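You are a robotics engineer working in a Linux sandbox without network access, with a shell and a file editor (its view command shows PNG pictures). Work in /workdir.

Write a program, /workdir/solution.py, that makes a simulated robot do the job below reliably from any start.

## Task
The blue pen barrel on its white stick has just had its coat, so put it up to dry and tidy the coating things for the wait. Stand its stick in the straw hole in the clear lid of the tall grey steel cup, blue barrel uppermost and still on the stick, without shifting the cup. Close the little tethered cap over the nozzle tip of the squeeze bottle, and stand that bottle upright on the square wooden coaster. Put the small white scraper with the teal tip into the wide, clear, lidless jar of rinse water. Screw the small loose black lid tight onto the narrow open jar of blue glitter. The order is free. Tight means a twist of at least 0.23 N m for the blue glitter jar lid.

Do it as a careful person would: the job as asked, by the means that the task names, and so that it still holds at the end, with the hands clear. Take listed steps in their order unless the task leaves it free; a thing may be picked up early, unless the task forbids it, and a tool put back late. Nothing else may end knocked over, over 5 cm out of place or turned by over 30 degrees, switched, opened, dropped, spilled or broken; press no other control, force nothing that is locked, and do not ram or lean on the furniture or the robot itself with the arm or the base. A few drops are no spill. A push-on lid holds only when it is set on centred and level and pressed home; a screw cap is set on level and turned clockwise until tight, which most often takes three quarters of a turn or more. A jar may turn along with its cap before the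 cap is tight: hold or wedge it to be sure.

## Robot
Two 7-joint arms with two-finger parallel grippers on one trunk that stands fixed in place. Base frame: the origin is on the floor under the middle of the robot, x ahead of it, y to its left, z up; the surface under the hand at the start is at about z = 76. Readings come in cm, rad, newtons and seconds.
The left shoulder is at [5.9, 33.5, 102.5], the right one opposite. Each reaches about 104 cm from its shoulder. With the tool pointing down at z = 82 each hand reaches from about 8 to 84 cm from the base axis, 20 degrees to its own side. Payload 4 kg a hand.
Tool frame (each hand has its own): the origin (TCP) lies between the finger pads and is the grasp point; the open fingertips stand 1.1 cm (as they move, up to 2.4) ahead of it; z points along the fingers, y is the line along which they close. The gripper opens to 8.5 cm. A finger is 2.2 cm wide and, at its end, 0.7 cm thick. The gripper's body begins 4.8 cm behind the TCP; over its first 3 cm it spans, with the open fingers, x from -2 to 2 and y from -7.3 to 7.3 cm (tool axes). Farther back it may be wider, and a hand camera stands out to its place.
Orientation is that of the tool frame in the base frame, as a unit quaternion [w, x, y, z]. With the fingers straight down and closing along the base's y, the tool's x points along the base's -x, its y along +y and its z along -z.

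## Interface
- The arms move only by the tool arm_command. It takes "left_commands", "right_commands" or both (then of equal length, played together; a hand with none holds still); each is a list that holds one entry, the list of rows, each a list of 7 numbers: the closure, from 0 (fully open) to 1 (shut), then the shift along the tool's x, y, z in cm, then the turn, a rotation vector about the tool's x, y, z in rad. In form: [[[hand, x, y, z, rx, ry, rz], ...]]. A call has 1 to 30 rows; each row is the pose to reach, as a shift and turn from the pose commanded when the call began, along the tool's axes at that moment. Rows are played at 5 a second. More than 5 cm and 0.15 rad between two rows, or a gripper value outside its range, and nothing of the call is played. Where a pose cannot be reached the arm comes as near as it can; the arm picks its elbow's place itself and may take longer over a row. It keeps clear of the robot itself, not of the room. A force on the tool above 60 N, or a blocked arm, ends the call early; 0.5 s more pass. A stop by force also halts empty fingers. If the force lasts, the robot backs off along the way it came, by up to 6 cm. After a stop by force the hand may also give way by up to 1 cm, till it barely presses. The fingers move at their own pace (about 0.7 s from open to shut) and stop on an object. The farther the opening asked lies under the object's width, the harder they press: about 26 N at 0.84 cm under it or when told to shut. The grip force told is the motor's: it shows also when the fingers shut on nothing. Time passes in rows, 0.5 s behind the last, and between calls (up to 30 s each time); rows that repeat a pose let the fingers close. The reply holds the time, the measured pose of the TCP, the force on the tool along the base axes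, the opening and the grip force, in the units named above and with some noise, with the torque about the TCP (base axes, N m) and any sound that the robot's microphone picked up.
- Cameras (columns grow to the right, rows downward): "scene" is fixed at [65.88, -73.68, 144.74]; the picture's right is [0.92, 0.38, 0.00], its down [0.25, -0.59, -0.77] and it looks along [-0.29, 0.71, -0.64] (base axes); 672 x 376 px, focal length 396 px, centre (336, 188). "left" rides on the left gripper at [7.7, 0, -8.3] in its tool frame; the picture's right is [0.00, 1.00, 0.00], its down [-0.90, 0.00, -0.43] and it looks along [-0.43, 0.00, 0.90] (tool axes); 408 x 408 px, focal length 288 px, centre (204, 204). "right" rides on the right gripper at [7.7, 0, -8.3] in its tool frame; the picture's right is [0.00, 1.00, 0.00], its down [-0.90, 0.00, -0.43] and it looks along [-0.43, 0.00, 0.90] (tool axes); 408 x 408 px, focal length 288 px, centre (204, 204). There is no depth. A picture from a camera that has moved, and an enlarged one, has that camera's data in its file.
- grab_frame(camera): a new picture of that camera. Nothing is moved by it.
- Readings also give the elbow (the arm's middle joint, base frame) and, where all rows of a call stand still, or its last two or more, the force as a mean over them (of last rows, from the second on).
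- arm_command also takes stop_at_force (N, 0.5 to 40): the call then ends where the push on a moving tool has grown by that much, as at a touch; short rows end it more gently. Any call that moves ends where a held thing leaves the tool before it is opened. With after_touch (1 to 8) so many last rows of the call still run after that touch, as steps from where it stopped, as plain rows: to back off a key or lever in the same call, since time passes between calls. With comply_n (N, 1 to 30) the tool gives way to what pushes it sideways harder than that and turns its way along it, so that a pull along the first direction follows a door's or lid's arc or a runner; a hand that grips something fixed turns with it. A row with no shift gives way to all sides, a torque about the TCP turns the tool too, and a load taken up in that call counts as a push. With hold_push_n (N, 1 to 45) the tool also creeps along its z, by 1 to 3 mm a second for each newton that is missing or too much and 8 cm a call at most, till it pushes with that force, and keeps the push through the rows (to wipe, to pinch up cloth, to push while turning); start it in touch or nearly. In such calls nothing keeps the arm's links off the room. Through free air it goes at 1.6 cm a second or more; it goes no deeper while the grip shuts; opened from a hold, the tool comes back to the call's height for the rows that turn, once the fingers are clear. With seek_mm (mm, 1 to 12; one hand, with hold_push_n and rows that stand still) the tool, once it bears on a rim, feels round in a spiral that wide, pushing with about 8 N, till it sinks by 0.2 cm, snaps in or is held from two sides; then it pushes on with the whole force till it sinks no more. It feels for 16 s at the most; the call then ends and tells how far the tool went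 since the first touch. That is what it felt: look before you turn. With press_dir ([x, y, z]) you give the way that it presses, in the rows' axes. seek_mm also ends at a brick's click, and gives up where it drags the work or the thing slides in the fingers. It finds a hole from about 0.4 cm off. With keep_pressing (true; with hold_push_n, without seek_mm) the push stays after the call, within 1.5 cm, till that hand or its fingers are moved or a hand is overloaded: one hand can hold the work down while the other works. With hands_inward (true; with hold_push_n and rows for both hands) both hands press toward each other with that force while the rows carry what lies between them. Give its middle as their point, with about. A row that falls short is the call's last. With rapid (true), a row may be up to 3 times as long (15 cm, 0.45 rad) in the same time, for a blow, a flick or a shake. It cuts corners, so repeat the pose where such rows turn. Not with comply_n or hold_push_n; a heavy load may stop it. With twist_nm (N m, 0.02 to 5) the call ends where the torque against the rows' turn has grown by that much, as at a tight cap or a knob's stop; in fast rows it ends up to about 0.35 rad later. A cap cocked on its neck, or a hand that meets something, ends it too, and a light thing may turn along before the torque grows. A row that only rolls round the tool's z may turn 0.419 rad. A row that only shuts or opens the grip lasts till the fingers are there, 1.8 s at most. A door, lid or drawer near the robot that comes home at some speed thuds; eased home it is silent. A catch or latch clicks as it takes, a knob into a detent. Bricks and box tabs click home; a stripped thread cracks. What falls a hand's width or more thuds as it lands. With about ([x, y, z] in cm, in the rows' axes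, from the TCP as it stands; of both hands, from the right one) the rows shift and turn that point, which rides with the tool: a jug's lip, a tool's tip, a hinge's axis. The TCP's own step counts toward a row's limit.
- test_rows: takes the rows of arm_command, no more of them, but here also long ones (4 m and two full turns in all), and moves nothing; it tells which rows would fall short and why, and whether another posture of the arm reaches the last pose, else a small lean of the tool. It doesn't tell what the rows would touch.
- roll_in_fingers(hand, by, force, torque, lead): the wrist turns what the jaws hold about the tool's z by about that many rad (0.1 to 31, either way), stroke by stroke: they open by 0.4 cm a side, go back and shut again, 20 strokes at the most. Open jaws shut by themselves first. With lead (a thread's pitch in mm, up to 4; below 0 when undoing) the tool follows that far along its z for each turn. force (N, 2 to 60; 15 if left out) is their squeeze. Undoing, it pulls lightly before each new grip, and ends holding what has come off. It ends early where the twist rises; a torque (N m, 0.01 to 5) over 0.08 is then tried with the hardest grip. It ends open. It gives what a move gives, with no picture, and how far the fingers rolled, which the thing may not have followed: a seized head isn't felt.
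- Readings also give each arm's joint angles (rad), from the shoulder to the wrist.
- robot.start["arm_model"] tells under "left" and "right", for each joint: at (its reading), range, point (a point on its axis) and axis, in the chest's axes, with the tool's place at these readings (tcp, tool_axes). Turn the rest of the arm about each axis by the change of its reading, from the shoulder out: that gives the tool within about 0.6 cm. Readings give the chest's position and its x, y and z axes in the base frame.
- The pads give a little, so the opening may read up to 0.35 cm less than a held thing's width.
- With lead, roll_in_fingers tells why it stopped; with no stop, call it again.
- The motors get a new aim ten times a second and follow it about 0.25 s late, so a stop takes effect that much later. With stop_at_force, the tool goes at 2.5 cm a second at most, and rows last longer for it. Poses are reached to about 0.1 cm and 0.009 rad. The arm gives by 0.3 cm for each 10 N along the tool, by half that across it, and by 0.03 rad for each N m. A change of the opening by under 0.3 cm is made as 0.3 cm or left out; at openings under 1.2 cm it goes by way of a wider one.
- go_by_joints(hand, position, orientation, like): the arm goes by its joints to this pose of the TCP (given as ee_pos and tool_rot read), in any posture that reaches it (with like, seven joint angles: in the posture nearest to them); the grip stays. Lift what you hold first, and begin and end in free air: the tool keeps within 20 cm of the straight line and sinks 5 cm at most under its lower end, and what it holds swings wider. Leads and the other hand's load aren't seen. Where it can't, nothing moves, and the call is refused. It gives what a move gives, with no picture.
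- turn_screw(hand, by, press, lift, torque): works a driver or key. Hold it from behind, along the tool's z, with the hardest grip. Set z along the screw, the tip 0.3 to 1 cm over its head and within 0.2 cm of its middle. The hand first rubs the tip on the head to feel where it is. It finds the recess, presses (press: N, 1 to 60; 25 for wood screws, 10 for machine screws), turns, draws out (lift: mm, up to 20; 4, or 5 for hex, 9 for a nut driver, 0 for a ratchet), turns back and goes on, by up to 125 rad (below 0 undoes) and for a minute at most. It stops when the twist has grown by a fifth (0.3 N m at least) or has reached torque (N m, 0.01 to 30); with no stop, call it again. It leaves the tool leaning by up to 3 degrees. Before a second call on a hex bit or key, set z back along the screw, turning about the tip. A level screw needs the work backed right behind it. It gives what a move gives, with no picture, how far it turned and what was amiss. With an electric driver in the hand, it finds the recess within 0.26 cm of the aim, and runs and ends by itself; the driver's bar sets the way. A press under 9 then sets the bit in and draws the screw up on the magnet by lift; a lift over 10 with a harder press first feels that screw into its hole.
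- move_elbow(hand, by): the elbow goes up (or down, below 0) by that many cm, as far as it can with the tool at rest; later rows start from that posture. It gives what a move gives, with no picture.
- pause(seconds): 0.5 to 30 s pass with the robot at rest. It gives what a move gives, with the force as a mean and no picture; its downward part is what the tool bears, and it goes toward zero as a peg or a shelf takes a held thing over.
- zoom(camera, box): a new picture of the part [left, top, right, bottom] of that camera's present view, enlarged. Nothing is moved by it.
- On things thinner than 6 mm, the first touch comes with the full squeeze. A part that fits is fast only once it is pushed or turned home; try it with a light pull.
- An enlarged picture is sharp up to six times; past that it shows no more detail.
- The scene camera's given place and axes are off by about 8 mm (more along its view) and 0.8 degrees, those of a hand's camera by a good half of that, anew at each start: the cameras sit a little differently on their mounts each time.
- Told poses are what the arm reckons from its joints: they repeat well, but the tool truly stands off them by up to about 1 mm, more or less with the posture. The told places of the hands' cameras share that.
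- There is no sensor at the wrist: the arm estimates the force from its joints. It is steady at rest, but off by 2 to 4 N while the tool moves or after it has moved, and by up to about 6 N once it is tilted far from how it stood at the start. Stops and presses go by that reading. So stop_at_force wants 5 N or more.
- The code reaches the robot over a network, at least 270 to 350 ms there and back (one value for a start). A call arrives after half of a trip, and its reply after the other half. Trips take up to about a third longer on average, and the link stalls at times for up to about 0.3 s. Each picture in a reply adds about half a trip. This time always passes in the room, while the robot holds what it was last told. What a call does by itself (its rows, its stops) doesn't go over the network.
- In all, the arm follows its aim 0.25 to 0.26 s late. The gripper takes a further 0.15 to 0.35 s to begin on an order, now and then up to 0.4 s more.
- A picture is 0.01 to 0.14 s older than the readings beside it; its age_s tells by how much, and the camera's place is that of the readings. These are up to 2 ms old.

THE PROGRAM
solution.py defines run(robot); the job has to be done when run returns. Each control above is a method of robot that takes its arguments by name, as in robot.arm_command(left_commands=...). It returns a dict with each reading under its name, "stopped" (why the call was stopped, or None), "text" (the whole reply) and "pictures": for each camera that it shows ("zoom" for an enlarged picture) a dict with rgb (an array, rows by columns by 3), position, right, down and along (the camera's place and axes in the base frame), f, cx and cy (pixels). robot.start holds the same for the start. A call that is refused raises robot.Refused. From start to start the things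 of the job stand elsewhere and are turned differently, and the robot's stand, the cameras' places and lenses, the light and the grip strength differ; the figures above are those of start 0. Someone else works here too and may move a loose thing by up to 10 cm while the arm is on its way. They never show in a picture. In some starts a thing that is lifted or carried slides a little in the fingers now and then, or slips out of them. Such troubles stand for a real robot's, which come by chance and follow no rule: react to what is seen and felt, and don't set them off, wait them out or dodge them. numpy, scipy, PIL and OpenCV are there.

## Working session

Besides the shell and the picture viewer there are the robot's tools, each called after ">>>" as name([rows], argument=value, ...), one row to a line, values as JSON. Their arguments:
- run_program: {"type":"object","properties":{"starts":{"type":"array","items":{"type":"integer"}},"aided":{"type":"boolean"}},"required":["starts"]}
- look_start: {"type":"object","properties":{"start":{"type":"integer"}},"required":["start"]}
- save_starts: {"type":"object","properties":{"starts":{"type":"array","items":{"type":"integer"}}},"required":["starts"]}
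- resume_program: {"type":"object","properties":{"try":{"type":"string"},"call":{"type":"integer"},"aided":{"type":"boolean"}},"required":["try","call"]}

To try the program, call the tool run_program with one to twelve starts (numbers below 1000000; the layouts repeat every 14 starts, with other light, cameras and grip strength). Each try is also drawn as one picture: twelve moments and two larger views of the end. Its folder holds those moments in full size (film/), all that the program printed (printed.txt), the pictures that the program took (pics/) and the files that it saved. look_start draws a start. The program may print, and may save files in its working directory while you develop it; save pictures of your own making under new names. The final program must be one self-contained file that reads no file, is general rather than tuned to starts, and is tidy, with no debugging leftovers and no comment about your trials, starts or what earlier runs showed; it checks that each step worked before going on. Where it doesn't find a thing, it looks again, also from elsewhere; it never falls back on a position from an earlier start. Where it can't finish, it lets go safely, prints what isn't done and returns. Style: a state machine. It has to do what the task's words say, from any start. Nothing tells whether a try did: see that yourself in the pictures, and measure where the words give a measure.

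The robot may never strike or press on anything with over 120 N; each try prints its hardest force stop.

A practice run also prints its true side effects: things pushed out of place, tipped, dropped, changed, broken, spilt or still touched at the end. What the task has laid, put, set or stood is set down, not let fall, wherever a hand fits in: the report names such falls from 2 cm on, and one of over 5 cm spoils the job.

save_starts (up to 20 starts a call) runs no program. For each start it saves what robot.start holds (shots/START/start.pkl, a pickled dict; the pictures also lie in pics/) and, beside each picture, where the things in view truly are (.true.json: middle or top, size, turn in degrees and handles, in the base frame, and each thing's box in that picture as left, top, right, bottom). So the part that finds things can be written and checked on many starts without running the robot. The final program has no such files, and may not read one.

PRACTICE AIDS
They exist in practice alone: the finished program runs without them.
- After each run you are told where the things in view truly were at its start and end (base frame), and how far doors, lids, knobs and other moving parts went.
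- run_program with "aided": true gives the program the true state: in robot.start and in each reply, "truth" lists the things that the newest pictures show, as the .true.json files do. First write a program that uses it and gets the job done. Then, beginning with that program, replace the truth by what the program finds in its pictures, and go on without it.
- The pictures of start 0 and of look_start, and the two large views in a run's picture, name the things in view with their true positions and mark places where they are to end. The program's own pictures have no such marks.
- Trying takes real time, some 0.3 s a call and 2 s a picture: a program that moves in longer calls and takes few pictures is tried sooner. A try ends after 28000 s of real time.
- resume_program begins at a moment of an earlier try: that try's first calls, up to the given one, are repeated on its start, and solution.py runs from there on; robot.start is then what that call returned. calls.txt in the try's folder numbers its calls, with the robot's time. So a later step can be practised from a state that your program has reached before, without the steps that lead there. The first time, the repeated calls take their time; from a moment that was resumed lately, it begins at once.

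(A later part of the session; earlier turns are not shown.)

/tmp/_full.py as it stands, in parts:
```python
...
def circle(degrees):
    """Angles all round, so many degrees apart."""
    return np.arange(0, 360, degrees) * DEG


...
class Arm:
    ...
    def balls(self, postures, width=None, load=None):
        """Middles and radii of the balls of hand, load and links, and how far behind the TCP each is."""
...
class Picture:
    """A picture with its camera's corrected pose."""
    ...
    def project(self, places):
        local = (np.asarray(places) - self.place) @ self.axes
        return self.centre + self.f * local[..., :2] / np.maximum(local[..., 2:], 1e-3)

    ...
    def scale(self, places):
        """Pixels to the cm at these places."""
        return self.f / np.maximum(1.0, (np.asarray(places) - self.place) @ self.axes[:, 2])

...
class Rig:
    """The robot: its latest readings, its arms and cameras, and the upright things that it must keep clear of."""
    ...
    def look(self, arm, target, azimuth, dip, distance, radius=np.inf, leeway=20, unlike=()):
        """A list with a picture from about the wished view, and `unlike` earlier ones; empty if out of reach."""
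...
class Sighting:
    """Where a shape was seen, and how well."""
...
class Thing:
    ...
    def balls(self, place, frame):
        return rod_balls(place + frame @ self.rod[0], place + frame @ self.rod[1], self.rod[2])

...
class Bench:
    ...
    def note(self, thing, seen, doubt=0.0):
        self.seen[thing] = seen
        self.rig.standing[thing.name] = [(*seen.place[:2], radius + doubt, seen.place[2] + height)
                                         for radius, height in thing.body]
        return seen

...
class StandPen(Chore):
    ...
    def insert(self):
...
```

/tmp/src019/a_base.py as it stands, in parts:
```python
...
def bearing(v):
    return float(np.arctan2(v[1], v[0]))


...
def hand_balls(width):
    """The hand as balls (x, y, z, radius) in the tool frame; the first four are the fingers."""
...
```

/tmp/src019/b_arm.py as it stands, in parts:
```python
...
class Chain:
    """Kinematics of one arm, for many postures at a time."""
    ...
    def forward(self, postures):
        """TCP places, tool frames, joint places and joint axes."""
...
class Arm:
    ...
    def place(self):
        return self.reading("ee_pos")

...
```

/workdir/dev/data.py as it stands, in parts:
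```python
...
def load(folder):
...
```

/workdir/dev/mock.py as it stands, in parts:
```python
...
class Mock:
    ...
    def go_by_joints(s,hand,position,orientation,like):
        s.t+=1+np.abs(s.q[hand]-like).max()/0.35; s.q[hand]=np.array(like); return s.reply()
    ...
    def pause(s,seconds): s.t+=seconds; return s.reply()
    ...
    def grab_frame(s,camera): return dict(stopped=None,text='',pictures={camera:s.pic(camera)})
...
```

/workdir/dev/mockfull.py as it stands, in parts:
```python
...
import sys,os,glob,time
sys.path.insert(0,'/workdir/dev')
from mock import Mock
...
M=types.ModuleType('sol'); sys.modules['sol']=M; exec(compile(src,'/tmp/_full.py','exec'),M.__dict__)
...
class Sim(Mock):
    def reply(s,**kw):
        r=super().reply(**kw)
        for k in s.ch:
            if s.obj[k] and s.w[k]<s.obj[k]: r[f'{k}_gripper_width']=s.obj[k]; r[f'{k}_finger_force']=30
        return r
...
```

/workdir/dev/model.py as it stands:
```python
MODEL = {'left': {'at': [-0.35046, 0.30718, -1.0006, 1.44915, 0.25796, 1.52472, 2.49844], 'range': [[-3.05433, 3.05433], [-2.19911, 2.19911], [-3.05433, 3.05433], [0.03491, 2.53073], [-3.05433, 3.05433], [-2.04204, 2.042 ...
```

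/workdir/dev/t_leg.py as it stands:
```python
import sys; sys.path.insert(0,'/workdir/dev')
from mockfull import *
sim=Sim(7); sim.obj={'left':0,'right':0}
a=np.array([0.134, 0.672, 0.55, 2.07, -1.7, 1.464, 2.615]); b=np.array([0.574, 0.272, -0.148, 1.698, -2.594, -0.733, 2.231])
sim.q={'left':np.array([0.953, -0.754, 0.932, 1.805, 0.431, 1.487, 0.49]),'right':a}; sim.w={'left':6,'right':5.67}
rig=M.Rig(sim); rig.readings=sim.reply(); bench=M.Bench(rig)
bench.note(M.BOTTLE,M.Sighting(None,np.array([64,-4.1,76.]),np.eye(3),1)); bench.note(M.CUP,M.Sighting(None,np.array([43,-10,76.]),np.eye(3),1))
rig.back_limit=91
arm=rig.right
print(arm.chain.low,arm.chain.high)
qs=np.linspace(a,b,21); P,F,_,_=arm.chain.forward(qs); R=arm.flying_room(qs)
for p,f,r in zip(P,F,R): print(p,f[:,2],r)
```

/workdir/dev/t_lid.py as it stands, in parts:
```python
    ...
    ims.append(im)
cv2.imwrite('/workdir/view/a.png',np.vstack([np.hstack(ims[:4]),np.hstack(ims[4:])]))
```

>>> resume_program(try="019_start63", call=107)

```text
start 63: the program ran to its end; ended at 315 s after 10 calls; force stops 0; side effects: none; picture: runs/022_start63/film.png
truly, at the start (base frame, cm): bottle tip cap middle [66.4, -2.8, 94.4], turned to 72.0 degrees (shut 0.0, open 100.0); squeeze bottle middle [64.0, -4.1, 84.2], turned -136.0 degrees; wooden coaster middle [59.8, 12.8, 76.5], turned 97.0 degrees; silicone scraper middle [26.9, 7.0, 76.5], turned 72.0 degrees; rinse water jar middle [25.1, 25.8, 80.5], turned -61.0 degrees; blue glitter jar middle [34.7, 8.9, 79.7], turned -140.0 degrees; pen stick middle [55.0, -28.2, 76.7], turned 127.0 degrees; drying cup straw hole top [43.0, -10.0, 83.9], turned -90.0 degrees; clear cup lid middle [43.0, -9.6, 93.2], turned -90.0 degrees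; crumpled paper scrap middle [44.3, -12.9, 88.7], turned -26.0 degrees; crumpled paper scrap middle [41.8, -13.0, 88.6], turned -119.0 degrees; crumpled paper scrap middle [39.9, -11.0, 89.0], turned -7.0 degrees; crumpled paper scrap middle [40.2, -8.9, 89.0], turned -51.0 degrees; crumpled paper scrap middle [41.8, -7.4, 89.1], turned 116.0 degrees; crumpled paper scrap middle [44.3, -7.1, 88.7], turned -142.0 degrees; crumpled paper scrap middle [43.1, -13.2, 87.3], turned 100.0 degrees
truly, at the end (base frame, cm): bottle tip cap middle [66.4, -2.8, 94.4], turned to 72.0 degrees (shut 0.0, open 100.0); squeeze bottle middle [64.0, -4.1, 84.2], turned -136.0 degrees; wooden coaster middle [59.8, 12.8, 76.5], turned 97.0 degrees; silicone scraper middle [25.2, 25.9, 81.3], turned -55.0 degrees; rinse water jar middle [25.1, 25.8, 80.5], turned -61.0 degrees; blue glitter jar middle [34.8, 8.9, 79.7], turned -143.0 degrees; pen stick middle [55.0, -28.2, 76.7], turned 127.0 degrees; nozzle cap middle [64.0, -4.1, 93.5], turned -136.0 degrees; clear cup lid middle [43.0, -9.6, 93.2], turned -90.0 degrees; crumpled paper scrap middle [44.3, -7.1, 88.7], turned -142.0 degrees; crumpled paper scrap middle [41.8, -7.4, 89.1], turned 116.0 degrees; crumpled paper scrap middle [44.3, -12.9, 88.7], turned -26.0 degrees; crumpled paper scrap middle [42.8, -6.8, 87.6], turned 100.0 degrees; crumpled paper scrap middle [45.2, -12.3, 87.2], turned 175.0 degrees; crumpled paper scrap middle [41.8, -13.0, 88.6], turned -119.0 degrees; crumpled paper scrap middle [39.9, -11.0, 89.0], turned -7.0 degrees
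truly, parts that move: bottle tip cap turns from 0 (shut) to 100 (open) degrees: 72 at the start, 72 to 72 on the way, 72 at the end; stand twist clutch turns from 0 (shut) to 90 (open) degrees: 0 at the start, 0 to 0 on the way, 0 at the end; stand pole slides from 0 (shut) to 130 (open) mm: 0.1 at the start, 0.1 to 0.1 on the way, 0.1 at the end; phone holder turns from 0 (shut) to 80 (open) degrees: 0 at the start, 0 to 0 on the way, 0 at the end; phone holder jaw slides from 0 (shut) to 28 (open) mm: -0 at the start, -0 to -0 on the way, -0 at the end
299.4 [60.97, -16.11, 97.13] [-0.01 -0.   -0.02 -0.    0.   -0.01 -0.  ] None None
301.0 [64.41, -15.14, 97.48] [ 0.   -0.   -0.   -0.    0.   -0.01 -0.01] None None
302.6 [67.15, -14.28, 98.53] [ 0.01  0.    0.01  0.   -0.    0.    0.01] None None
304.3 [69.01, -13.31, 99.8] [ 0.02  0.    0.03  0.   -0.01  0.01 -0.  ] None None
305.9 [69.68, -12.32, 101.2] [ 0.04  0.    0.06 -0.    0.04  0.02 -0.05] None None
307.6 [69.11, -11.24, 102.45] [ 0.02 -0.    0.03  0.    0.07  0.01 -0.08] None None
309.5 [67.34, -9.84, 103.46] [-0.03  0.   -0.04 -0.    0.14 -0.01 -0.14] None None
311.1 [64.19, -8.32, 104.21] [-0.02  0.   -0.02  0.    0.02 -0.   -0.01] None None
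312.9 [59.8, -6.81, 104.79] [-0.02  0.   -0.02 -0.    0.03 -0.01 -0.03] None None
314.5 [54.13, -5.4, 105.32] [-0.02  0.   -0.03  0.    0.02 -0.   -0.02] None None
```

```bash
cd /workdir; cat > dev/leg.py <<'E'

np.set_printoptions(precision=2, suppress=True, linewidth=220)
def run(robot):
    chain = Chain(robot.start.get("arm_model", MODEL)["right"], np.array(robot.start["chest position"]))
    state = dict(r=robot.start)
    def go(q, tag):
        s = np.array(state["r"]["right_joint angles"]); t = state["r"]["clock"]
        P = chain.forward(np.linspace(s, q, 21))[0]
        bulge = np.linalg.norm(P - np.linspace(P[0], P[-1], 21), axis=1).max()
        p, f, _, _ = chain.forward(q)
        try: r = robot.go_by_joints(hand="right", position=p[0].tolist(), like=q.tolist(), orientation=np.roll(Rotation.from_matrix(f[0]).as_quat(), 1).tolist())
        except robot.Refused as e: print(tag, "refused"); return
        state["r"] = r; e = np.array(r["right_joint angles"])
        print(tag, f"T={r['clock']-t:.1f} dq={np.abs(e-s).max():.2f} j{np.abs(e-s).argmax()+1} len={np.linalg.norm(np.diff(P,axis=0),axis=1).sum():.0f} bulge={bulge:.1f} miss={np.abs(e-q).max():.2f}", r.get("heard") or "", r["stopped"] or "")
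    a = np.array([0.134, 0.672, 0.55, 2.07, -1.7, 1.464, 2.615]); b = np.array([0.574, 0.272, -0.148, 1.698, -2.594, -0.733, 2.231])
    go(a, "b>a"); go(b, "a>b"); go(a, "b>a")
    for s in (0.9, 0.8, 0.7, 0.5, 0.3):
        go(a + s * (b - a), f"a>{s}"); go(a, f"{s}>a")
    go((a+b)/2, "half"); go(b, "half")
    c = b.copy(); c[6] -= 2.2; go(c, "j7"); go(b, "j7")
    c = b.copy(); c[6] -= 1.1; go(c, "j7"); go(b, "j7")
    for d in (0.5, 1.0, 1.5, 1.9, 2.2):
        c = b.copy(); c[5] += d; go(c, "j6"); go(b, "j6")
E
cat src/a_base.py src/b_arm.py dev/model.py dev/leg.py > solution.py
```

```text
(no output)
```

>>> resume_program(try="019_start63", call=109)

```text
start 63: the program ran to its end; ended at 460 s after 29 calls; force stops 0; side effects: squeeze bottle tipped; spilled 13 ml or g; coaster was pushed out of place; squeeze bottle/cap was dropped, not set down; something was spilt; picture: runs/023_start63/film.png
truly, at the start (base frame, cm): bottle tip cap middle [66.4, -2.8, 94.4], turned to 72.0 degrees (shut 0.0, open 100.0); squeeze bottle middle [64.0, -4.1, 84.2], turned -136.0 degrees; wooden coaster middle [59.8, 12.8, 76.5], turned 97.0 degrees; silicone scraper middle [26.9, 7.0, 76.5], turned 72.0 degrees; rinse water jar middle [25.1, 25.8, 80.5], turned -61.0 degrees; blue glitter jar middle [34.7, 8.9, 79.7], turned -140.0 degrees; pen stick middle [55.0, -28.2, 76.7], turned 127.0 degrees; drying cup straw hole top [43.0, -10.0, 83.9], turned -90.0 degrees; clear cup lid middle [43.0, -9.6, 93.2], turned -90.0 degrees; crumpled paper scrap middle [44.3, -12.9, 88.7], turned -26.0 degrees; crumpled paper scrap middle [41.8, -13.0, 88.6], turned -119.0 degrees; crumpled paper scrap middle [39.9, -11.0, 89.0], turned -7.0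 degrees; crumpled paper scrap middle [40.2, -8.9, 89.0], turned -51.0 degrees; crumpled paper scrap middle [41.8, -7.4, 89.1], turned 116.0 degrees; crumpled paper scrap middle [44.3, -7.1, 88.7], turned -142.0 degrees; crumpled paper scrap middle [43.1, -13.2, 87.3], turned 100.0 degrees
truly, at the end (base frame, cm): bottle tip cap middle [71.8, 15.9, 77.0], turned to 69.2 degrees (shut 0.0, open 100.0); squeeze bottle middle [67.5, 6.5, 79.2], turned 164.0 degrees; wooden coaster middle [49.8, 18.0, 76.5], turned 77.0 degrees; silicone scraper middle [25.2, 25.9, 81.3], turned -55.0 degrees; rinse water jar middle [25.1, 25.8, 80.5], turned -61.0 degrees; blue glitter jar middle [34.8, 8.9, 79.7], turned -143.0 degrees; pen stick middle [55.0, -28.2, 76.7], turned 127.0 degrees; drying cup straw hole top [43.0, -10.0, 83.9], turned -90.0 degrees; clear cup lid middle [43.0, -9.6, 93.2], turned -90.0 degrees; crumpled paper scrap middle [44.3, -7.1, 88.7], turned -142.0 degrees; crumpled paper scrap middle [41.8, -7.4, 89.1], turned 116.0 degrees; crumpled paper scrap middle [44.3, -12.9, 88.7], turned -26.0 degrees; crumpled paper scrap middle [42.8, -6.8, 87.6], turned 100.0 degrees; crumpled paper scrap middle [45.2, -12.3, 87.2], turned 175.0 degrees; crumpled paper scrap middle [41.8, -13.0, 88.6], turned -119.0 degrees; crumpled paper scrap middle [39.9, -11.0, 89.0], turned -7.0 degrees
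truly, parts that move: bottle tip cap turns from 0 (shut) to 100 (open) degrees: 72 at the start, 69.2 to 72 on the way, 69.2 at the end; stand pole slides from 0 (shut) to 130 (open) mm: 0.1 at the start, 0.1 to 0.1 on the way, 0.1 at the end; stand twist clutch turns from 0 (shut) to 90 (open) degrees: 0 at the start, 0 to 0 on the way, 0 at the end; phone holder turns from 0 (shut) to 80 (open) degrees: 0 at the start, 0 to 0 on the way, 0 at the end; phone holder jaw slides from 0 (shut) to 28 (open) mm: -0 at the start, -0 to -0 on the way, -0 at the end
b>a T=7.4 dq=2.18 j6 len=34 bulge=14.2 miss=0.03  
a>b T=7.3 dq=2.19 j6 len=33 bulge=14.2 miss=0.09  
b>a T=7.3 dq=2.19 j6 len=33 bulge=13.9 miss=0.04  
a>0.9 T=6.7 dq=1.97 j6 len=28 bulge=11.1 miss=0.06  
0.9>a T=6.7 dq=1.96 j6 len=27 bulge=10.9 miss=0.04  
a>0.8 T=6.0 dq=1.73 j6 len=23 bulge=8.5 miss=0.02  
0.8>a T=6.0 dq=1.73 j6 len=23 bulge=8.4 miss=0.04  
a>0.7 T=5.5 dq=1.53 j6 len=19 bulge=6.2 miss=0.20  
0.7>a T=5.4 dq=1.53 j6 len=18 bulge=5.4 miss=0.04  
a>0.5 T=4.0 dq=1.05 j6 len=15 bulge=2.9 miss=0.07  
0.5>a T=4.1 dq=1.05 j6 len=15 bulge=2.8 miss=0.04  
a>0.3 T=2.9 dq=0.63 j6 len=11 bulge=1.0 miss=0.02  
0.3>a T=2.8 dq=0.63 j6 len=11 bulge=1.0 miss=0.03  
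half T=4.1 dq=1.03 j6 len=15 bulge=2.9 miss=0.09  
half T=4.2 dq=1.14 j6 len=19 bulge=4.4 miss=0.03  
j7 T=7.4 dq=2.20 j7 len=0 bulge=0.0 miss=0.01  
j7 T=7.3 dq=2.16 j7 len=0 bulge=0.0 miss=0.09  
j7 T=4.1 dq=1.06 j7 len=0 bulge=0.0 miss=0.03  
j7 T=4.1 dq=1.06 j7 len=0 bulge=0.0 miss=0.07  
j6 T=2.5 dq=0.48 j6 len=15 bulge=1.0 miss=0.13  
j6 T=2.6 dq=0.49 j6 len=15 bulge=1.0 miss=0.07  
j6 T=3.9 dq=1.00 j6 len=31 bulge=3.8 miss=0.03  
j6 T=3.9 dq=0.99 j6 len=31 bulge=3.8 miss=0.04  
j6 T=5.4 dq=1.51 j6 len=46 bulge=8.3 miss=0.00  
j6 T=5.4 dq=1.50 j6 len=46 bulge=8.3 miss=0.02  
j6 T=6.4 dq=1.89 j6 len=59 bulge=12.9 miss=0.03  
j6 T=6.5 dq=1.90 j6 len=59 bulge=12.9 miss=0.07  
j6 T=7.4 dq=2.20 j6 len=68 bulge=16.8 miss=0.04  
j6 T=7.4 dq=2.21 j6 len=68 bulge=16.9 miss=0.06
```

```bash
cd /workdir; cat > dev/leg.py <<'E'

np.set_printoptions(precision=2, suppress=True, linewidth=220)
def run(robot):
    chain = Chain(robot.start.get("arm_model", MODEL)["right"], np.array(robot.start["chest position"]))
    def go(q):
        p, f, _, _ = chain.forward(q)
        r = robot.go_by_joints(hand="right", position=p[0].tolist(), like=q.tolist(), orientation=np.roll(Rotation.from_matrix(f[0]).as_quat(), 1).tolist())
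        if r.get("heard"): print("heard", r["heard"])
    def stands(tag):
        t = {x["name"]: x for x in robot.grab_frame(camera="scene")["truth"]}
        s = t.get("squeeze bottle", {}); print(tag, s.get("centre"), s.get("tilt"), t.get("bottle tip cap", {}).get("now"))
        return abs(s["centre"][2] - 84.2) < 0.5
    a = np.array([0.134, 0.672, 0.55, 2.07, -1.7, 1.464, 2.615]); b = np.array([0.574, 0.272, -0.148, 1.698, -2.594, -0.733, 2.231])
    for n in (4, 3, 2, 1):
        for s, e, tag in ((a, b, "there"), (b, a, "back")):
            for q in np.linspace(s, e, n + 1)[1:]: go(q)
            if not stands(f"{n} {tag}"): return
E
cat src/a_base.py src/b_arm.py dev/model.py dev/leg.py > solution.py
```

```text
(no output)
```

>>> resume_program(try="019_start63", call=107, aided=true)

```text
start 63: the program ran to its end; ended at 373 s after 28 calls; force stops 0; side effects: none; picture: runs/024_start63/film.png
truly, at the start (base frame, cm): bottle tip cap middle [66.4, -2.8, 94.4], turned to 72.0 degrees (shut 0.0, open 100.0); squeeze bottle middle [64.0, -4.1, 84.2], turned -136.0 degrees; wooden coaster middle [59.8, 12.8, 76.5], turned 97.0 degrees; silicone scraper middle [26.9, 7.0, 76.5], turned 72.0 degrees; rinse water jar middle [25.1, 25.8, 80.5], turned -61.0 degrees; blue glitter jar middle [34.7, 8.9, 79.7], turned -140.0 degrees; pen stick middle [55.0, -28.2, 76.7], turned 127.0 degrees; drying cup straw hole top [43.0, -10.0, 83.9], turned -90.0 degrees; clear cup lid middle [43.0, -9.6, 93.2], turned -90.0 degrees; crumpled paper scrap middle [44.3, -12.9, 88.7], turned -26.0 degrees; crumpled paper scrap middle [41.8, -13.0, 88.6], turned -119.0 degrees; crumpled paper scrap middle [39.9, -11.0, 89.0], turned -7.0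 degrees; crumpled paper scrap middle [40.2, -8.9, 89.0], turned -51.0 degrees; crumpled paper scrap middle [41.8, -7.4, 89.1], turned 116.0 degrees; crumpled paper scrap middle [44.3, -7.1, 88.7], turned -142.0 degrees; crumpled paper scrap middle [43.1, -13.2, 87.3], turned 100.0 degrees
truly, at the end (base frame, cm): bottle tip cap middle [66.4, -2.8, 94.4], turned to 72.0 degrees (shut 0.0, open 100.0); squeeze bottle middle [64.0, -4.1, 84.2], turned -136.0 degrees; wooden coaster middle [59.8, 12.8, 76.5], turned 97.0 degrees; silicone scraper middle [25.2, 25.9, 81.3], turned -55.0 degrees; rinse water jar middle [25.1, 25.8, 80.5], turned -61.0 degrees; blue glitter jar middle [34.8, 8.9, 79.7], turned -143.0 degrees; pen stick middle [55.0, -28.2, 76.7], turned 127.0 degrees; nozzle cap middle [64.0, -4.1, 93.5], turned -136.0 degrees; clear cup lid middle [43.0, -9.6, 93.2], turned -90.0 degrees; crumpled paper scrap middle [41.8, -13.0, 88.6], turned -119.0 degrees; crumpled paper scrap middle [39.9, -11.0, 89.0], turned -7.0 degrees; crumpled paper scrap middle [40.2, -8.9, 89.0], turned -51.0 degrees; steel drying cup middle [43.0, -10.0, 84.6], turned -90.0 degrees; top-coated pen barrel middle [65.4, -20.5, 76.7], turned 127.0 degrees; left turner arm middle [55.2, -42.1, 85.8], turned to 0.0 degrees (shut 0.0, open 360.0); stand twist clutch middle [86.1, -14.7, 97.1], turned to 0.0 degrees (shut 0.0, open 90.0)
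truly, parts that move: bottle tip cap turns from 0 (shut) to 100 (open) degrees: 72 at the start, 72 to 72 on the way, 72 at the end; stand twist clutch turns from 0 (shut) to 90 (open) degrees: 0 at the start, 0 to 0 on the way, 0 at the end; stand pole slides from 0 (shut) to 130 (open) mm: 0.1 at the start, 0.1 to 0.1 on the way, 0.1 at the end; phone holder turns from 0 (shut) to 80 (open) degrees: 0 at the start, 0 to 0 on the way, 0 at the end; phone holder jaw slides from 0 (shut) to 28 (open) mm: -0 at the start, -0 to -0 on the way, -0 at the end; left turner arm turns from 0 (shut) to 360 (open) degrees: 0 at the start, 0 to 0 on the way, 0 at the end
4 there [64.0, -4.1, 84.2] 0 72.0
4 back [64.0, -4.1, 84.2] 0 72.0
3 there [64.0, -4.1, 84.2] 0 72.0
3 back [64.0, -4.1, 84.2] 0 72.0
2 there [64.0, -4.1, 84.2] 0 72.0
2 back [64.0, -4.1, 84.2] 0 72.0
1 there [64.0, -4.1, 84.2] 0 72.0
1 back [64.0, -4.1, 84.2] 0 72.0
```

```bash
cd /workdir; cat >> dev/t_leg.py <<'E'
print("-----")
bench.note(M.STAND,M.Sighting(None,np.array([86.4,-14.7,76.]),np.eye(3),1))
bench.note(M.GLITTER_JAR,M.Sighting(None,np.array([34.8,8.9,76.]),np.eye(3),1)); bench.note(M.WATER_JAR,M.Sighting(None,np.array([25.1,25.8,76.]),np.eye(3),1))
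rig.standing["turners"] = [(*spot, 5.5, M.CLUTTER_TOP) for spot in bench[M.STAND].place[:2] + bench.TURNERS_FROM_STAND]
g=sim.go_by_joints
def gg(**k): print("GO",np.round(k['position'],2),np.round(k['orientation'],3),np.round(k['like'],3).tolist()); return g(**k)
sim.go_by_joints=gg
rig.zoom=lambda *a:None
class P: place=np.array([54.6,-21.5,107.78])
t=np.array([64,-4.1,94.])
rig.look(arm,t,M.bearing(t-arm.shoulder),70*M.DEG,24,4.8,20,[P])
E
python3 dev/t_leg.py | sed -n '/-----/,$p'
cat > dev/leg.py <<'E'

np.set_printoptions(precision=2, suppress=True, linewidth=220)
def run(robot):
    chain = Chain(MODEL["right"], np.array([0, 0, 102.47]))
    def go(q):
        p, f, _, _ = chain.forward(q)
        r = robot.go_by_joints(hand="right", position=p[0].tolist(), like=q.tolist(), orientation=np.roll(Rotation.from_matrix(f[0]).as_quat(), 1).tolist())
        print(r["clock"], r["right_joint angles"], r["text"][-40:])
    b = np.array([0.574, 0.272, -0.148, 1.698, -2.594, -0.733, 2.231])
    go(b)
    robot.pause(seconds=3)
E
cat src/a_base.py src/b_arm.py dev/model.py dev/leg.py > solution.py
```

```text
-----
GO [ 54.16  -5.3  105.34] [-0.02  0.95  0.06  0.29] [0.622, 0.271, -0.087, 1.696, -2.625, -0.727, 2.251]
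```

>>> resume_program(try="019_start63", call=108)

```text
start 63: the program ran to its end; ended at 310 s after 2 calls; force stops 0; side effects: squeeze bottle tipped; coaster was pushed out of place; squeeze bottle/cap was dropped, not set down; picture: runs/025_start63/film.png
truly, at the start (base frame, cm): bottle tip cap middle [66.4, -2.8, 94.4], turned to 72.0 degrees (shut 0.0, open 100.0); squeeze bottle middle [64.0, -4.1, 84.2], turned -136.0 degrees; wooden coaster middle [59.8, 12.8, 76.5], turned 97.0 degrees; silicone scraper middle [26.9, 7.0, 76.5], turned 72.0 degrees; rinse water jar middle [25.1, 25.8, 80.5], turned -61.0 degrees; blue glitter jar middle [34.7, 8.9, 79.7], turned -140.0 degrees; pen stick middle [55.0, -28.2, 76.7], turned 127.0 degrees; drying cup straw hole top [43.0, -10.0, 83.9], turned -90.0 degrees; clear cup lid middle [43.0, -9.6, 93.2], turned -90.0 degrees; crumpled paper scrap middle [44.3, -12.9, 88.7], turned -26.0 degrees; crumpled paper scrap middle [41.8, -13.0, 88.6], turned -119.0 degrees; crumpled paper scrap middle [39.9, -11.0, 89.0], turned -7.0 degrees; crumpled paper scrap middle [40.2, -8.9, 89.0], turned -51.0 degrees; crumpled paper scrap middle [41.8, -7.4, 89.1], turned 116.0 degrees; crumpled paper scrap middle [44.3, -7.1, 88.7], turned -142.0 degrees; crumpled paper scrap middle [43.1, -13.2, 87.3], turned 100.0 degrees
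truly, at the end (base frame, cm): bottle tip cap middle [76.3, 15.5, 79.0], turned to 0.1 degrees (shut 0.0, open 100.0); squeeze bottle middle [72.1, 5.1, 79.2], turned -24.0 degrees; wooden coaster middle [50.0, 17.8, 76.5], turned 79.0 degrees; silicone scraper middle [25.2, 25.9, 81.3], turned -55.0 degrees; rinse water jar middle [25.1, 25.8, 80.5], turned -61.0 degrees; blue glitter jar middle [34.8, 8.9, 79.7], turned -143.0 degrees; pen stick middle [55.0, -28.2, 76.7], turned 127.0 degrees; drying cup straw hole top [43.0, -10.0, 83.9], turned -90.0 degrees; clear cup lid middle [43.0, -9.6, 93.2], turned -90.0 degrees; crumpled paper scrap middle [44.3, -7.1, 88.7], turned -142.0 degrees; crumpled paper scrap middle [41.8, -7.4, 89.1], turned 116.0 degrees; crumpled paper scrap middle [44.3, -12.9, 88.7], turned -26.0 degrees; crumpled paper scrap middle [42.8, -6.8, 87.6], turned 100.0 degrees; crumpled paper scrap middle [45.2, -12.3, 87.2], turned 175.0 degrees; crumpled paper scrap middle [41.8, -13.0, 88.6], turned -119.0 degrees; crumpled paper scrap middle [39.9, -11.0, 89.0], turned -7.0 degrees
truly, parts that move: bottle tip cap turns from 0 (shut) to 100 (open) degrees: 72 at the start, 0.1 to 72 on the way, 0.1 at the end
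305.5 [0.532, 0.274, -0.202, 1.702, -2.566, -0.735, 2.211]  1.0, 0.0], [0.0, 0.0, 1.0]]
heard: thud
```

```bash
cd /workdir; cat > dev/leg.py <<'E'

np.set_printoptions(precision=2, suppress=True, linewidth=220)
def run(robot):
    chain = Chain(MODEL["right"], np.array([0, 0, 102.47]))
    a = np.array([0.134, 0.672, 0.55, 2.07, -1.7, 1.464, 2.615]); b = np.array([0.574, 0.272, -0.148, 1.698, -2.594, -0.733, 2.231])
    for q in np.linspace(a, b, 9)[1:]:
        p, f, _, _ = chain.forward(q)
        r = robot.go_by_joints(hand="right", position=p[0].tolist(), like=q.tolist(), orientation=np.roll(Rotation.from_matrix(f[0]).as_quat(), 1).tolist())
        t = {x["name"]: x for x in robot.grab_frame(camera="scene")["truth"]}
        s = t.get("squeeze bottle", {}); print(r["clock"], r["right_ee_pos"], r["right_wrist_force"], s.get("centre"), s.get("tilt"), t.get("wooden coaster", {}).get("centre"))
E
cat src/a_base.py src/b_arm.py dev/model.py dev/leg.py > solution.py
```

```text
(no output)
```

>>> resume_program(try="019_start63", call=108, aided=true)

```text
start 63: the program ran to its end; ended at 317 s after 16 calls; force stops 0; side effects: none; picture: runs/026_start63/film.png
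truly, at the start (base frame, cm): bottle tip cap middle [66.4, -2.8, 94.4], turned to 72.0 degrees (shut 0.0, open 100.0); squeeze bottle middle [64.0, -4.1, 84.2], turned -136.0 degrees; wooden coaster middle [59.8, 12.8, 76.5], turned 97.0 degrees; silicone scraper middle [26.9, 7.0, 76.5], turned 72.0 degrees; rinse water jar middle [25.1, 25.8, 80.5], turned -61.0 degrees; blue glitter jar middle [34.7, 8.9, 79.7], turned -140.0 degrees; pen stick middle [55.0, -28.2, 76.7], turned 127.0 degrees; drying cup straw hole top [43.0, -10.0, 83.9], turned -90.0 degrees; clear cup lid middle [43.0, -9.6, 93.2], turned -90.0 degrees; crumpled paper scrap middle [44.3, -12.9, 88.7], turned -26.0 degrees; crumpled paper scrap middle [41.8, -13.0, 88.6], turned -119.0 degrees; crumpled paper scrap middle [39.9, -11.0, 89.0], turned -7.0 degrees; crumpled paper scrap middle [40.2, -8.9, 89.0], turned -51.0 degrees; crumpled paper scrap middle [41.8, -7.4, 89.1], turned 116.0 degrees; crumpled paper scrap middle [44.3, -7.1, 88.7], turned -142.0 degrees; crumpled paper scrap middle [43.1, -13.2, 87.3], turned 100.0 degrees
truly, at the end (base frame, cm): bottle tip cap middle [66.4, -2.8, 94.4], turned to 72.0 degrees (shut 0.0, open 100.0); squeeze bottle middle [64.0, -4.1, 84.2], turned -136.0 degrees; wooden coaster middle [59.8, 12.8, 76.5], turned 97.0 degrees; silicone scraper middle [25.2, 25.9, 81.3], turned -55.0 degrees; rinse water jar middle [25.1, 25.8, 80.5], turned -61.0 degrees; blue glitter jar middle [34.8, 8.9, 79.7], turned -143.0 degrees; pen stick middle [55.0, -28.2, 76.7], turned 127.0 degrees; drying cup straw hole top [43.0, -10.0, 83.9], turned -90.0 degrees; nozzle cap middle [64.0, -4.1, 93.5], turned -136.0 degrees; clear cup lid middle [43.0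, -9.6, 93.2], turned -90.0 degrees; crumpled paper scrap middle [44.3, -7.1, 88.7], turned -142.0 degrees; crumpled paper scrap middle [41.8, -7.4, 89.1], turned 116.0 degrees; crumpled paper scrap middle [44.3, -12.9, 88.7], turned -26.0 degrees; crumpled paper scrap middle [42.8, -6.8, 87.6], turned 100.0 degrees; crumpled paper scrap middle [45.2, -12.3, 87.2], turned 175.0 degrees; crumpled paper scrap middle [41.8, -13.0, 88.6], turned -119.0 degrees
truly, parts that move: bottle tip cap turns from 0 (shut) to 100 (open) degrees: 72 at the start, 72 to 72 on the way, 72 at the end; stand twist clutch turns from 0 (shut) to 90 (open) degrees: 0 at the start, 0 to 0 on the way, 0 at the end; stand pole slides from 0 (shut) to 130 (open) mm: 0.1 at the start, 0.1 to 0.1 on the way, 0.1 at the end; phone holder turns from 0 (shut) to 80 (open) degrees: 0 at the start, 0 to 0 on the way, 0 at the end; phone holder jaw slides from 0 (shut) to 28 (open) mm: -0 at the start, -0 to -0 on the way, -0 at the end
300.0 [61.85, -15.84, 97.12] [-0.9, 0.9, 0.5] [64.0, -4.1, 84.2] 0 [59.8, 12.8, 76.5]
302.3 [65.84, -14.75, 97.93] [-0.3, 0.8, -0.5] [64.0, -4.1, 84.2] 0 [59.8, 12.8, 76.5]
304.6 [68.59, -13.57, 99.47] [0.9, 1.5, -0.1] [64.0, -4.1, 84.2] 0 [59.8, 12.8, 76.5]
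306.9 [69.66, -12.29, 101.15] [0.3, 1.4, -0.2] [64.0, -4.1, 84.2] 0 [59.8, 12.8, 76.5]
309.4 [68.87, -10.8, 102.75] [1.3, 1.5, -0.6] [64.0, -4.1, 84.2] 0 [59.8, 12.8, 76.5]
311.8 [65.91, -9.08, 103.84] [1.4, 1.2, 0.6] [64.0, -4.1, 84.2] 0 [59.8, 12.8, 76.5]
314.1 [60.94, -7.21, 104.63] [0.8, 0.8, -0.1] [64.0, -4.1, 84.2] 0 [59.8, 12.8, 76.5]
316.4 [54.13, -5.39, 105.36] [-0.6, 0.3, 1.4] [64.0, -4.1, 84.2] 0 [59.8, 12.8, 76.5]
```

```bash
cd /workdir; cat > dev/leg.py <<'E'

np.set_printoptions(precision=3, suppress=True, linewidth=220)
def run(robot):
    chain = Chain(MODEL["right"], np.array([0, 0, 102.47]))
    state = dict(r=robot.pause(seconds=0.5))
    def go(q):
        s = np.array(state["r"]["right_joint angles"]); t = state["r"]["clock"]
        p, f, _, _ = chain.forward(q)
        r = state["r"] = robot.go_by_joints(hand="right", position=p[0].tolist(), like=q.tolist(), orientation=np.roll(Rotation.from_matrix(f[0]).as_quat(), 1).tolist())
        e = np.array(r["right_joint angles"]); extra = r["clock"] - t - 1.05 - np.abs(e - s).max() / 0.35
        if extra > 0.6 or "heard" in r["text"]: print("odd", f"{extra:.1f}", s, e, r["text"][-12:])
        return "thud" in r["text"]
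    a = np.array([0.134, 0.672, 0.55, 2.07, -1.7, 1.464, 2.615]); b = np.array([0.574, 0.272, -0.148, 1.698, -2.594, -0.733, 2.231])
    rng = np.random.default_rng(0)
    for q in np.linspace(a, b, 5)[1:]: go(q)
    for q in np.linspace(b, a, 5)[1:]: go(q)
    for i in range(14):
        for q in (b, a):
            if go(q + rng.normal(size=7) * (0.01, 0.005, 0.01, 0.005, 0.02, 0.02, 0.02)): print("knock at", i); return
    print("no knock")
E
cat src/a_base.py src/b_arm.py dev/model.py dev/leg.py > solution.py
```

```text
(no output)
```

>>> resume_program(try="019_start63", call=108)

```text
start 63: the program ran to its end; ended at 524 s after 37 calls; force stops 0; side effects: none; picture: runs/027_start63/film.png
truly, at the start (base frame, cm): bottle tip cap middle [66.4, -2.8, 94.4], turned to 72.0 degrees (shut 0.0, open 100.0); squeeze bottle middle [64.0, -4.1, 84.2], turned -136.0 degrees; wooden coaster middle [59.8, 12.8, 76.5], turned 97.0 degrees; silicone scraper middle [26.9, 7.0, 76.5], turned 72.0 degrees; rinse water jar middle [25.1, 25.8, 80.5], turned -61.0 degrees; blue glitter jar middle [34.7, 8.9, 79.7], turned -140.0 degrees; pen stick middle [55.0, -28.2, 76.7], turned 127.0 degrees; drying cup straw hole top [43.0, -10.0, 83.9], turned -90.0 degrees; clear cup lid middle [43.0, -9.6, 93.2], turned -90.0 degrees; crumpled paper scrap middle [44.3, -12.9, 88.7], turned -26.0 degrees; crumpled paper scrap middle [41.8, -13.0, 88.6], turned -119.0 degrees; crumpled paper scrap middle [39.9, -11.0, 89.0], turned -7.0 degrees; crumpled paper scrap middle [40.2, -8.9, 89.0], turned -51.0 degrees; crumpled paper scrap middle [41.8, -7.4, 89.1], turned 116.0 degrees; crumpled paper scrap middle [44.3, -7.1, 88.7], turned -142.0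 degrees; crumpled paper scrap middle [43.1, -13.2, 87.3], turned 100.0 degrees
truly, at the end (base frame, cm): bottle tip cap middle [66.4, -2.7, 94.4], turned to 72.0 degrees (shut 0.0, open 100.0); squeeze bottle middle [64.0, -4.0, 84.2], turned -138.0 degrees; wooden coaster middle [59.8, 12.8, 76.5], turned 97.0 degrees; silicone scraper middle [25.2, 25.9, 81.3], turned -55.0 degrees; rinse water jar middle [25.1, 25.8, 80.5], turned -61.0 degrees; blue glitter jar middle [34.8, 8.9, 79.7], turned -143.0 degrees; pen stick middle [55.0, -28.2, 76.7], turned 127.0 degrees; nozzle cap middle [64.0, -4.0, 93.5], turned -138.0 degrees; clear cup lid middle [43.0, -9.6, 93.2], turned -90.0 degrees; crumpled paper scrap middle [41.8, -13.0, 88.6], turned -119.0 degrees; crumpled paper scrap middle [39.9, -11.0, 89.0], turned -7.0 degrees; crumpled paper scrap middle [40.2, -8.9, 89.0], turned -51.0 degrees; steel drying cup middle [43.0, -10.0, 84.6], turned -90.0 degrees; top-coated pen barrel middle [65.4, -20.5, 76.7], turned 127.0 degrees; left turner arm middle [55.2, -42.1, 85.8], turned to 0.0 degrees (shut 0.0, open 360.0); stand twist clutch middle [86.1, -14.7, 97.1], turned to 0.0 degrees (shut 0.0, open 90.0)
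truly, parts that move: bottle tip cap turns from 0 (shut) to 100 (open) degrees: 72 at the start, 72 to 72 on the way, 72 at the end; stand twist clutch turns from 0 (shut) to 90 (open) degrees: 0 at the start, 0 to 0 on the way, 0 at the end; stand pole slides from 0 (shut) to 130 (open) mm: 0.1 at the start, 0.1 to 0.1 on the way, 0.1 at the end; phone holder turns from 0 (shut) to 80 (open) degrees: 0 at the start, 0 to 0 on the way, 0 at the end; left turner arm turns from 0 (shut) to 360 (open) degrees: 0 at the start, 0 to 0 on the way, 0 at the end
no knock
```

```bash
cd /workdir; ls runs/026_start63/pics | grep png | tr '\n' ' '; cat > dev/t_leg2.py <<'E'
import sys; sys.path.insert(0,'/workdir/dev')
from mockfull import *
import cv2, json
sim=Sim(7); sim.obj={'left':0,'right':0}
a=np.array([0.134, 0.672, 0.55, 2.07, -1.7, 1.464, 2.615]); b=np.array([0.574, 0.272, -0.148, 1.698, -2.594, -0.733, 2.231])
sim.q={'left':np.array([0.953, -0.754, 0.932, 1.805, 0.431, 1.487, 0.49]),'right':a}; sim.w={'left':6,'right':5.67}
rig=M.Rig(sim); rig.readings=sim.reply(); arm=rig.right
fs=sorted(glob.glob('/workdir/runs/026_start63/pics/*scene.png'))[-8:]; ims=[]
for f,q in zip(fs,np.linspace(a,b,9)[1:]):
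    d=json.load(open(f[:-4]+'.json')); im=cv2.imread(f); d['rgb']=im
    p=M.Picture(d,rig.lenses['scene'],None); m,r,_=arm.balls(q)
    K=3; x0,y0=190,140
    c=cv2.resize(im[y0:y0+160,x0:x0+130],None,fx=K,fy=K,interpolation=cv2.INTER_CUBIC); c=(255*(c/255)**.55).astype(np.uint8)
    for mm,rr in zip(m[0],r):
        u=(p.project(mm)-(x0,y0))*K; cv2.circle(c,tuple(int(v) for v in u),int(rr*p.scale(mm)*K),(0,255,255),1)
    ims.append(c)
    out=np.hypot(m[0][:,0]-64,m[0][:,1]+4.1)-1.3; over=m[0][:,2]-96.6; g=np.hypot(out,np.maximum(over,0))-r; i=g.argmin()
    P,F,_,_=arm.chain.forward(q); print(i,m[0][i],g[i].round(1),'nozzle in tool',(np.array([64,-4.1,96])-P[0])@F[0])
cv2.imwrite('/workdir/view/a.png',np.vstack([np.hstack(ims[1:4]),np.hstack(ims[4:7])]))
E
python3 dev/t_leg2.py
```

```text
138_zoom.png 140_scene.png 142_scene.png 144_scene.png 146_scene.png 148_scene.png 150_scene.png 152_scene.png 154_scene.png 1 [ 59.5  -13.24  96.47] 7.9 nozzle in tool [ 4.02 -4.91 10.2 ]
1 [ 63.93 -11.9   97.04] 5.5 nozzle in tool [ 2.45 -8.66  6.29]
1 [ 67.09 -10.53  98.46] 5.1 nozzle in tool [ -0.34 -10.62   3.24]
1 [ 68.57  -9.07 100.19] 5.5 nozzle in tool [ -3.42 -10.57   1.72]
1 [ 68.11  -7.44 101.79] 5.6 nozzle in tool [-5.66 -8.73  2.19]
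1 [ 65.57  -5.63 103.02] 5.5 nozzle in tool [-5.88 -5.75  4.7 ]
1 [ 60.92  -3.7  103.86] 6.5 nozzle in tool [-3.14 -2.57  8.74]
1 [ 54.24  -1.93 104.55] 10.8 nozzle in tool [ 2.97 -0.09 13.32]
```

View /workdir/view/a.png

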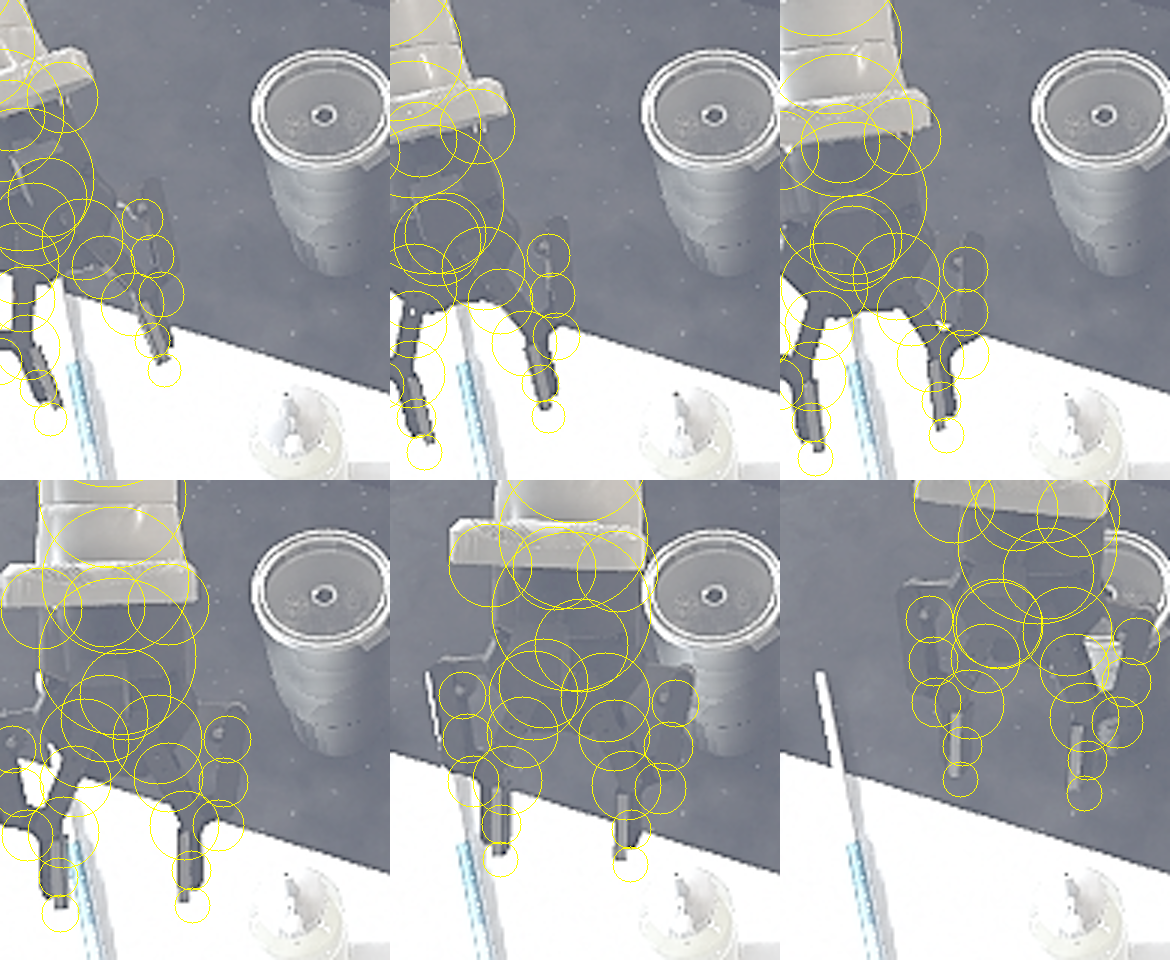

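```bash
cd /workdir; cat > dev/leg.py <<'E'

np.set_printoptions(precision=3, suppress=True, linewidth=220)
def gap(chain, s, e):
    P, F, _, _ = chain.forward(np.linspace(s, e, 60)); h = hand_balls(5.67)
    m = P[:, None] + h[:, :3] @ F.transpose(0, 2, 1)
    g = np.min([np.hypot(np.maximum(0, np.hypot(m[..., 0] - 64, m[..., 1] + 4.1) - r), np.maximum(0, m[..., 2] - 76 - z)) - h[:, 3] for r, z in ((3.2, 15), (2.3, 17.3), (0.5, 20.1))])
    return round(g, 1), round(np.linalg.norm(P - np.linspace(P[0], P[-1], 60), axis=1).max(), 1)
A = np.array([0.134, 0.672, 0.55, 2.07, -1.7, 1.464, 2.615]); B = np.array([0.574, 0.272, -0.148, 1.698, -2.594, -0.733, 2.231])
NEARER = np.array([0.055, 0.06, 0, 0, 0, 0, 0])
def run(robot):
    chain = Chain(MODEL["right"], np.array([0, 0, 102.47]))
    rng = np.random.default_rng(0)
    def go(share, off=0, jit=1):
        q = A + share * (B - A) + off + jit * rng.normal(size=7) * (0.002, 0.002, 0.002, 0.002, 0.005, 0.005, 0.02)
        p, f, _, _ = chain.forward(q)
        return "thud" in robot.go_by_joints(hand="right", position=p[0].tolist(), like=q.tolist(), orientation=np.roll(Rotation.from_matrix(f[0]).as_quat(), 1).tolist())["text"]
    def show(tag):
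        s = {x["name"]: x for x in robot.grab_frame(camera="scene")["truth"]}.get("squeeze bottle", {}); print(tag, s.get("centre"), s.get("yaw"))
    def series(lo, hi, off, n):
        tag = f"{lo}..{hi} gap,bow={gap(chain, A + lo * (B - A) + off, A + hi * (B - A) + off)}"
        go(0.3, off); go(lo, off)
        for i in range(n):
            if go(hi, off) or go(lo, off): print(tag, "KNOCK at", i); return True
        go(0.2, off); show(tag)
    if go(0.9, jit=0): print("knock with 0.9"); return
    go(0.2); show("first")
    for args in ((0.55, 0.8, NEARER, 10), (0.0, 0.55, NEARER, 6), (0.3, 0.9, NEARER, 8), (0.0, 0.8, NEARER, 8), (0.0, 0.9, NEARER, 8), (0, 0.96, NEARER, 4), (0, 1.04, NEARER, 4)):
        if series(*args): return
E
cat src/a_base.py src/b_arm.py dev/model.py dev/leg.py > solution.py; python3 - <<'E'
import solution as S, numpy as np
c=S.Chain(S.MODEL["right"], np.array([0,0,102.47]))
for lo in np.arange(0,1,.1): print(round(lo,1),S.gap(c,S.A+lo*(S.B-S.A)+S.NEARER,S.A+(lo+.1)*(S.B-S.A)+S.NEARER)[0],end=' | ')
E
```

```text
0.0 5.9 | 0.1 2.8 | 0.2 0.9 | 0.3 0.7 | 0.4 1.0 | 0.5 1.6 | 0.6 1.6 | 0.7 1.7 | 0.8 3.2 | 0.9 5.5 | 
```

```bash
cd /workdir; sed -i 's/NEARER = np.array(\[0.055, 0.06/NEARER = np.array([0.04, 0.065/' dev/leg.py; cat src/a_base.py src/b_arm.py dev/model.py dev/leg.py > solution.py
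```

```text
(no output)
```

>>> resume_program(try="019_start63", call=108, aided=true)

```text
start 63: the program ran to its end; ended at 638 s after 87 calls; force stops 0; side effects: squeeze bottle tipped; picture: runs/028_start63/film.png
truly, at the start (base frame, cm): bottle tip cap middle [66.4, -2.8, 94.4], turned to 72.0 degrees (shut 0.0, open 100.0); squeeze bottle middle [64.0, -4.1, 84.2], turned -136.0 degrees; wooden coaster middle [59.8, 12.8, 76.5], turned 97.0 degrees; silicone scraper middle [26.9, 7.0, 76.5], turned 72.0 degrees; rinse water jar middle [25.1, 25.8, 80.5], turned -61.0 degrees; blue glitter jar middle [34.7, 8.9, 79.7], turned -140.0 degrees; pen stick middle [55.0, -28.2, 76.7], turned 127.0 degrees; drying cup straw hole top [43.0, -10.0, 83.9], turned -90.0 degrees; clear cup lid middle [43.0, -9.6, 93.2], turned -90.0 degrees; crumpled paper scrap middle [44.3, -12.9, 88.7], turned -26.0 degrees; crumpled paper scrap middle [41.8, -13.0, 88.6], turned -119.0 degrees; crumpled paper scrap middle [39.9, -11.0, 89.0], turned -7.0 degrees; crumpled paper scrap middle [40.2, -8.9, 89.0], turned -51.0 degrees; crumpled paper scrap middle [41.8, -7.4, 89.1], turned 116.0 degrees; crumpled paper scrap middle [44.3, -7.1, 88.7], turned -142.0 degrees; crumpled paper scrap middle [43.1, -13.2, 87.3], turned 100.0 degrees
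truly, at the end (base frame, cm): bottle tip cap middle [54.1, -22.7, 81.7], turned to 71.7 degrees (shut 0.0, open 100.0); squeeze bottle middle [58.2, -13.4, 79.2], turned 149.0 degrees; wooden coaster middle [59.8, 12.8, 76.5], turned 97.0 degrees; silicone scraper middle [25.2, 25.9, 81.3], turned -55.0 degrees; rinse water jar middle [25.1, 25.8, 80.5], turned -61.0 degrees; blue glitter jar middle [34.8, 8.9, 79.7], turned -143.0 degrees; pen stick middle [55.0, -28.2, 76.7], turned 127.0 degrees; clear cup lid middle [43.0, -9.6, 93.2], turned -90.0 degrees; crumpled paper scrap middle [41.8, -13.0, 88.6], turned -119.0 degrees; nozzle cap middle [53.5, -21.3, 79.2], turned 149.0 degrees; crumpled paper scrap middle [39.9, -11.0, 89.0], turned -7.0 degrees; steel drying cup middle [43.0, -10.0, 84.6], turned -90.0 degrees; crumpled paper scrap middle [40.2, -8.9, 89.0], turned -51.0 degrees; top-coated pen barrel middle [65.4, -20.5, 76.7], turned 127.0 degrees; left turner arm middle [55.2, -42.1, 85.8], turned to 0.0 degrees (shut 0.0, open 360.0); stand twist clutch middle [86.1, -14.7, 97.1], turned to 0.0 degrees (shut 0.0, open 90.0)
truly, parts that move: bottle tip cap turns from 0 (shut) to 100 (open) degrees: 72 at the start, 71.7 to 72 on the way, 71.7 at the end; stand twist clutch turns from 0 (shut) to 90 (open) degrees: 0 at the start, 0 to 0 on the way, 0 at the end; stand pole slides from 0 (shut) to 130 (open) mm: 0.1 at the start, 0.1 to 0.1 on the way, 0.1 at the end; heat gun button slides from 0 (shut) to 2 (open) mm: -0 at the start, -0 to -0 on the way, -0 at the end; left turner arm turns from 0 (shut) to 360 (open) degrees: 0 at the start, 0 to 0 on the way, 0 at the end
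first [64.0, -4.1, 84.2] -136.0
0.55..0.8 gap,bow=(np.float64(1.4), np.float64(1.0)) [64.0, -4.1, 84.2] -136.0
0.0..0.55 gap,bow=(np.float64(1.4), np.float64(3.6)) [64.0, -4.1, 84.2] -136.0
0.3..0.9 gap,bow=(np.float64(1.4), np.float64(5.8)) [64.0, -4.1, 84.2] -136.0
0.0..0.8 gap,bow=(np.float64(1.4), np.float64(8.6)) [64.0, -4.1, 84.2] -136.0
0.0..0.9 gap,bow=(np.float64(1.4), np.float64(11.2)) KNOCK at 0
```

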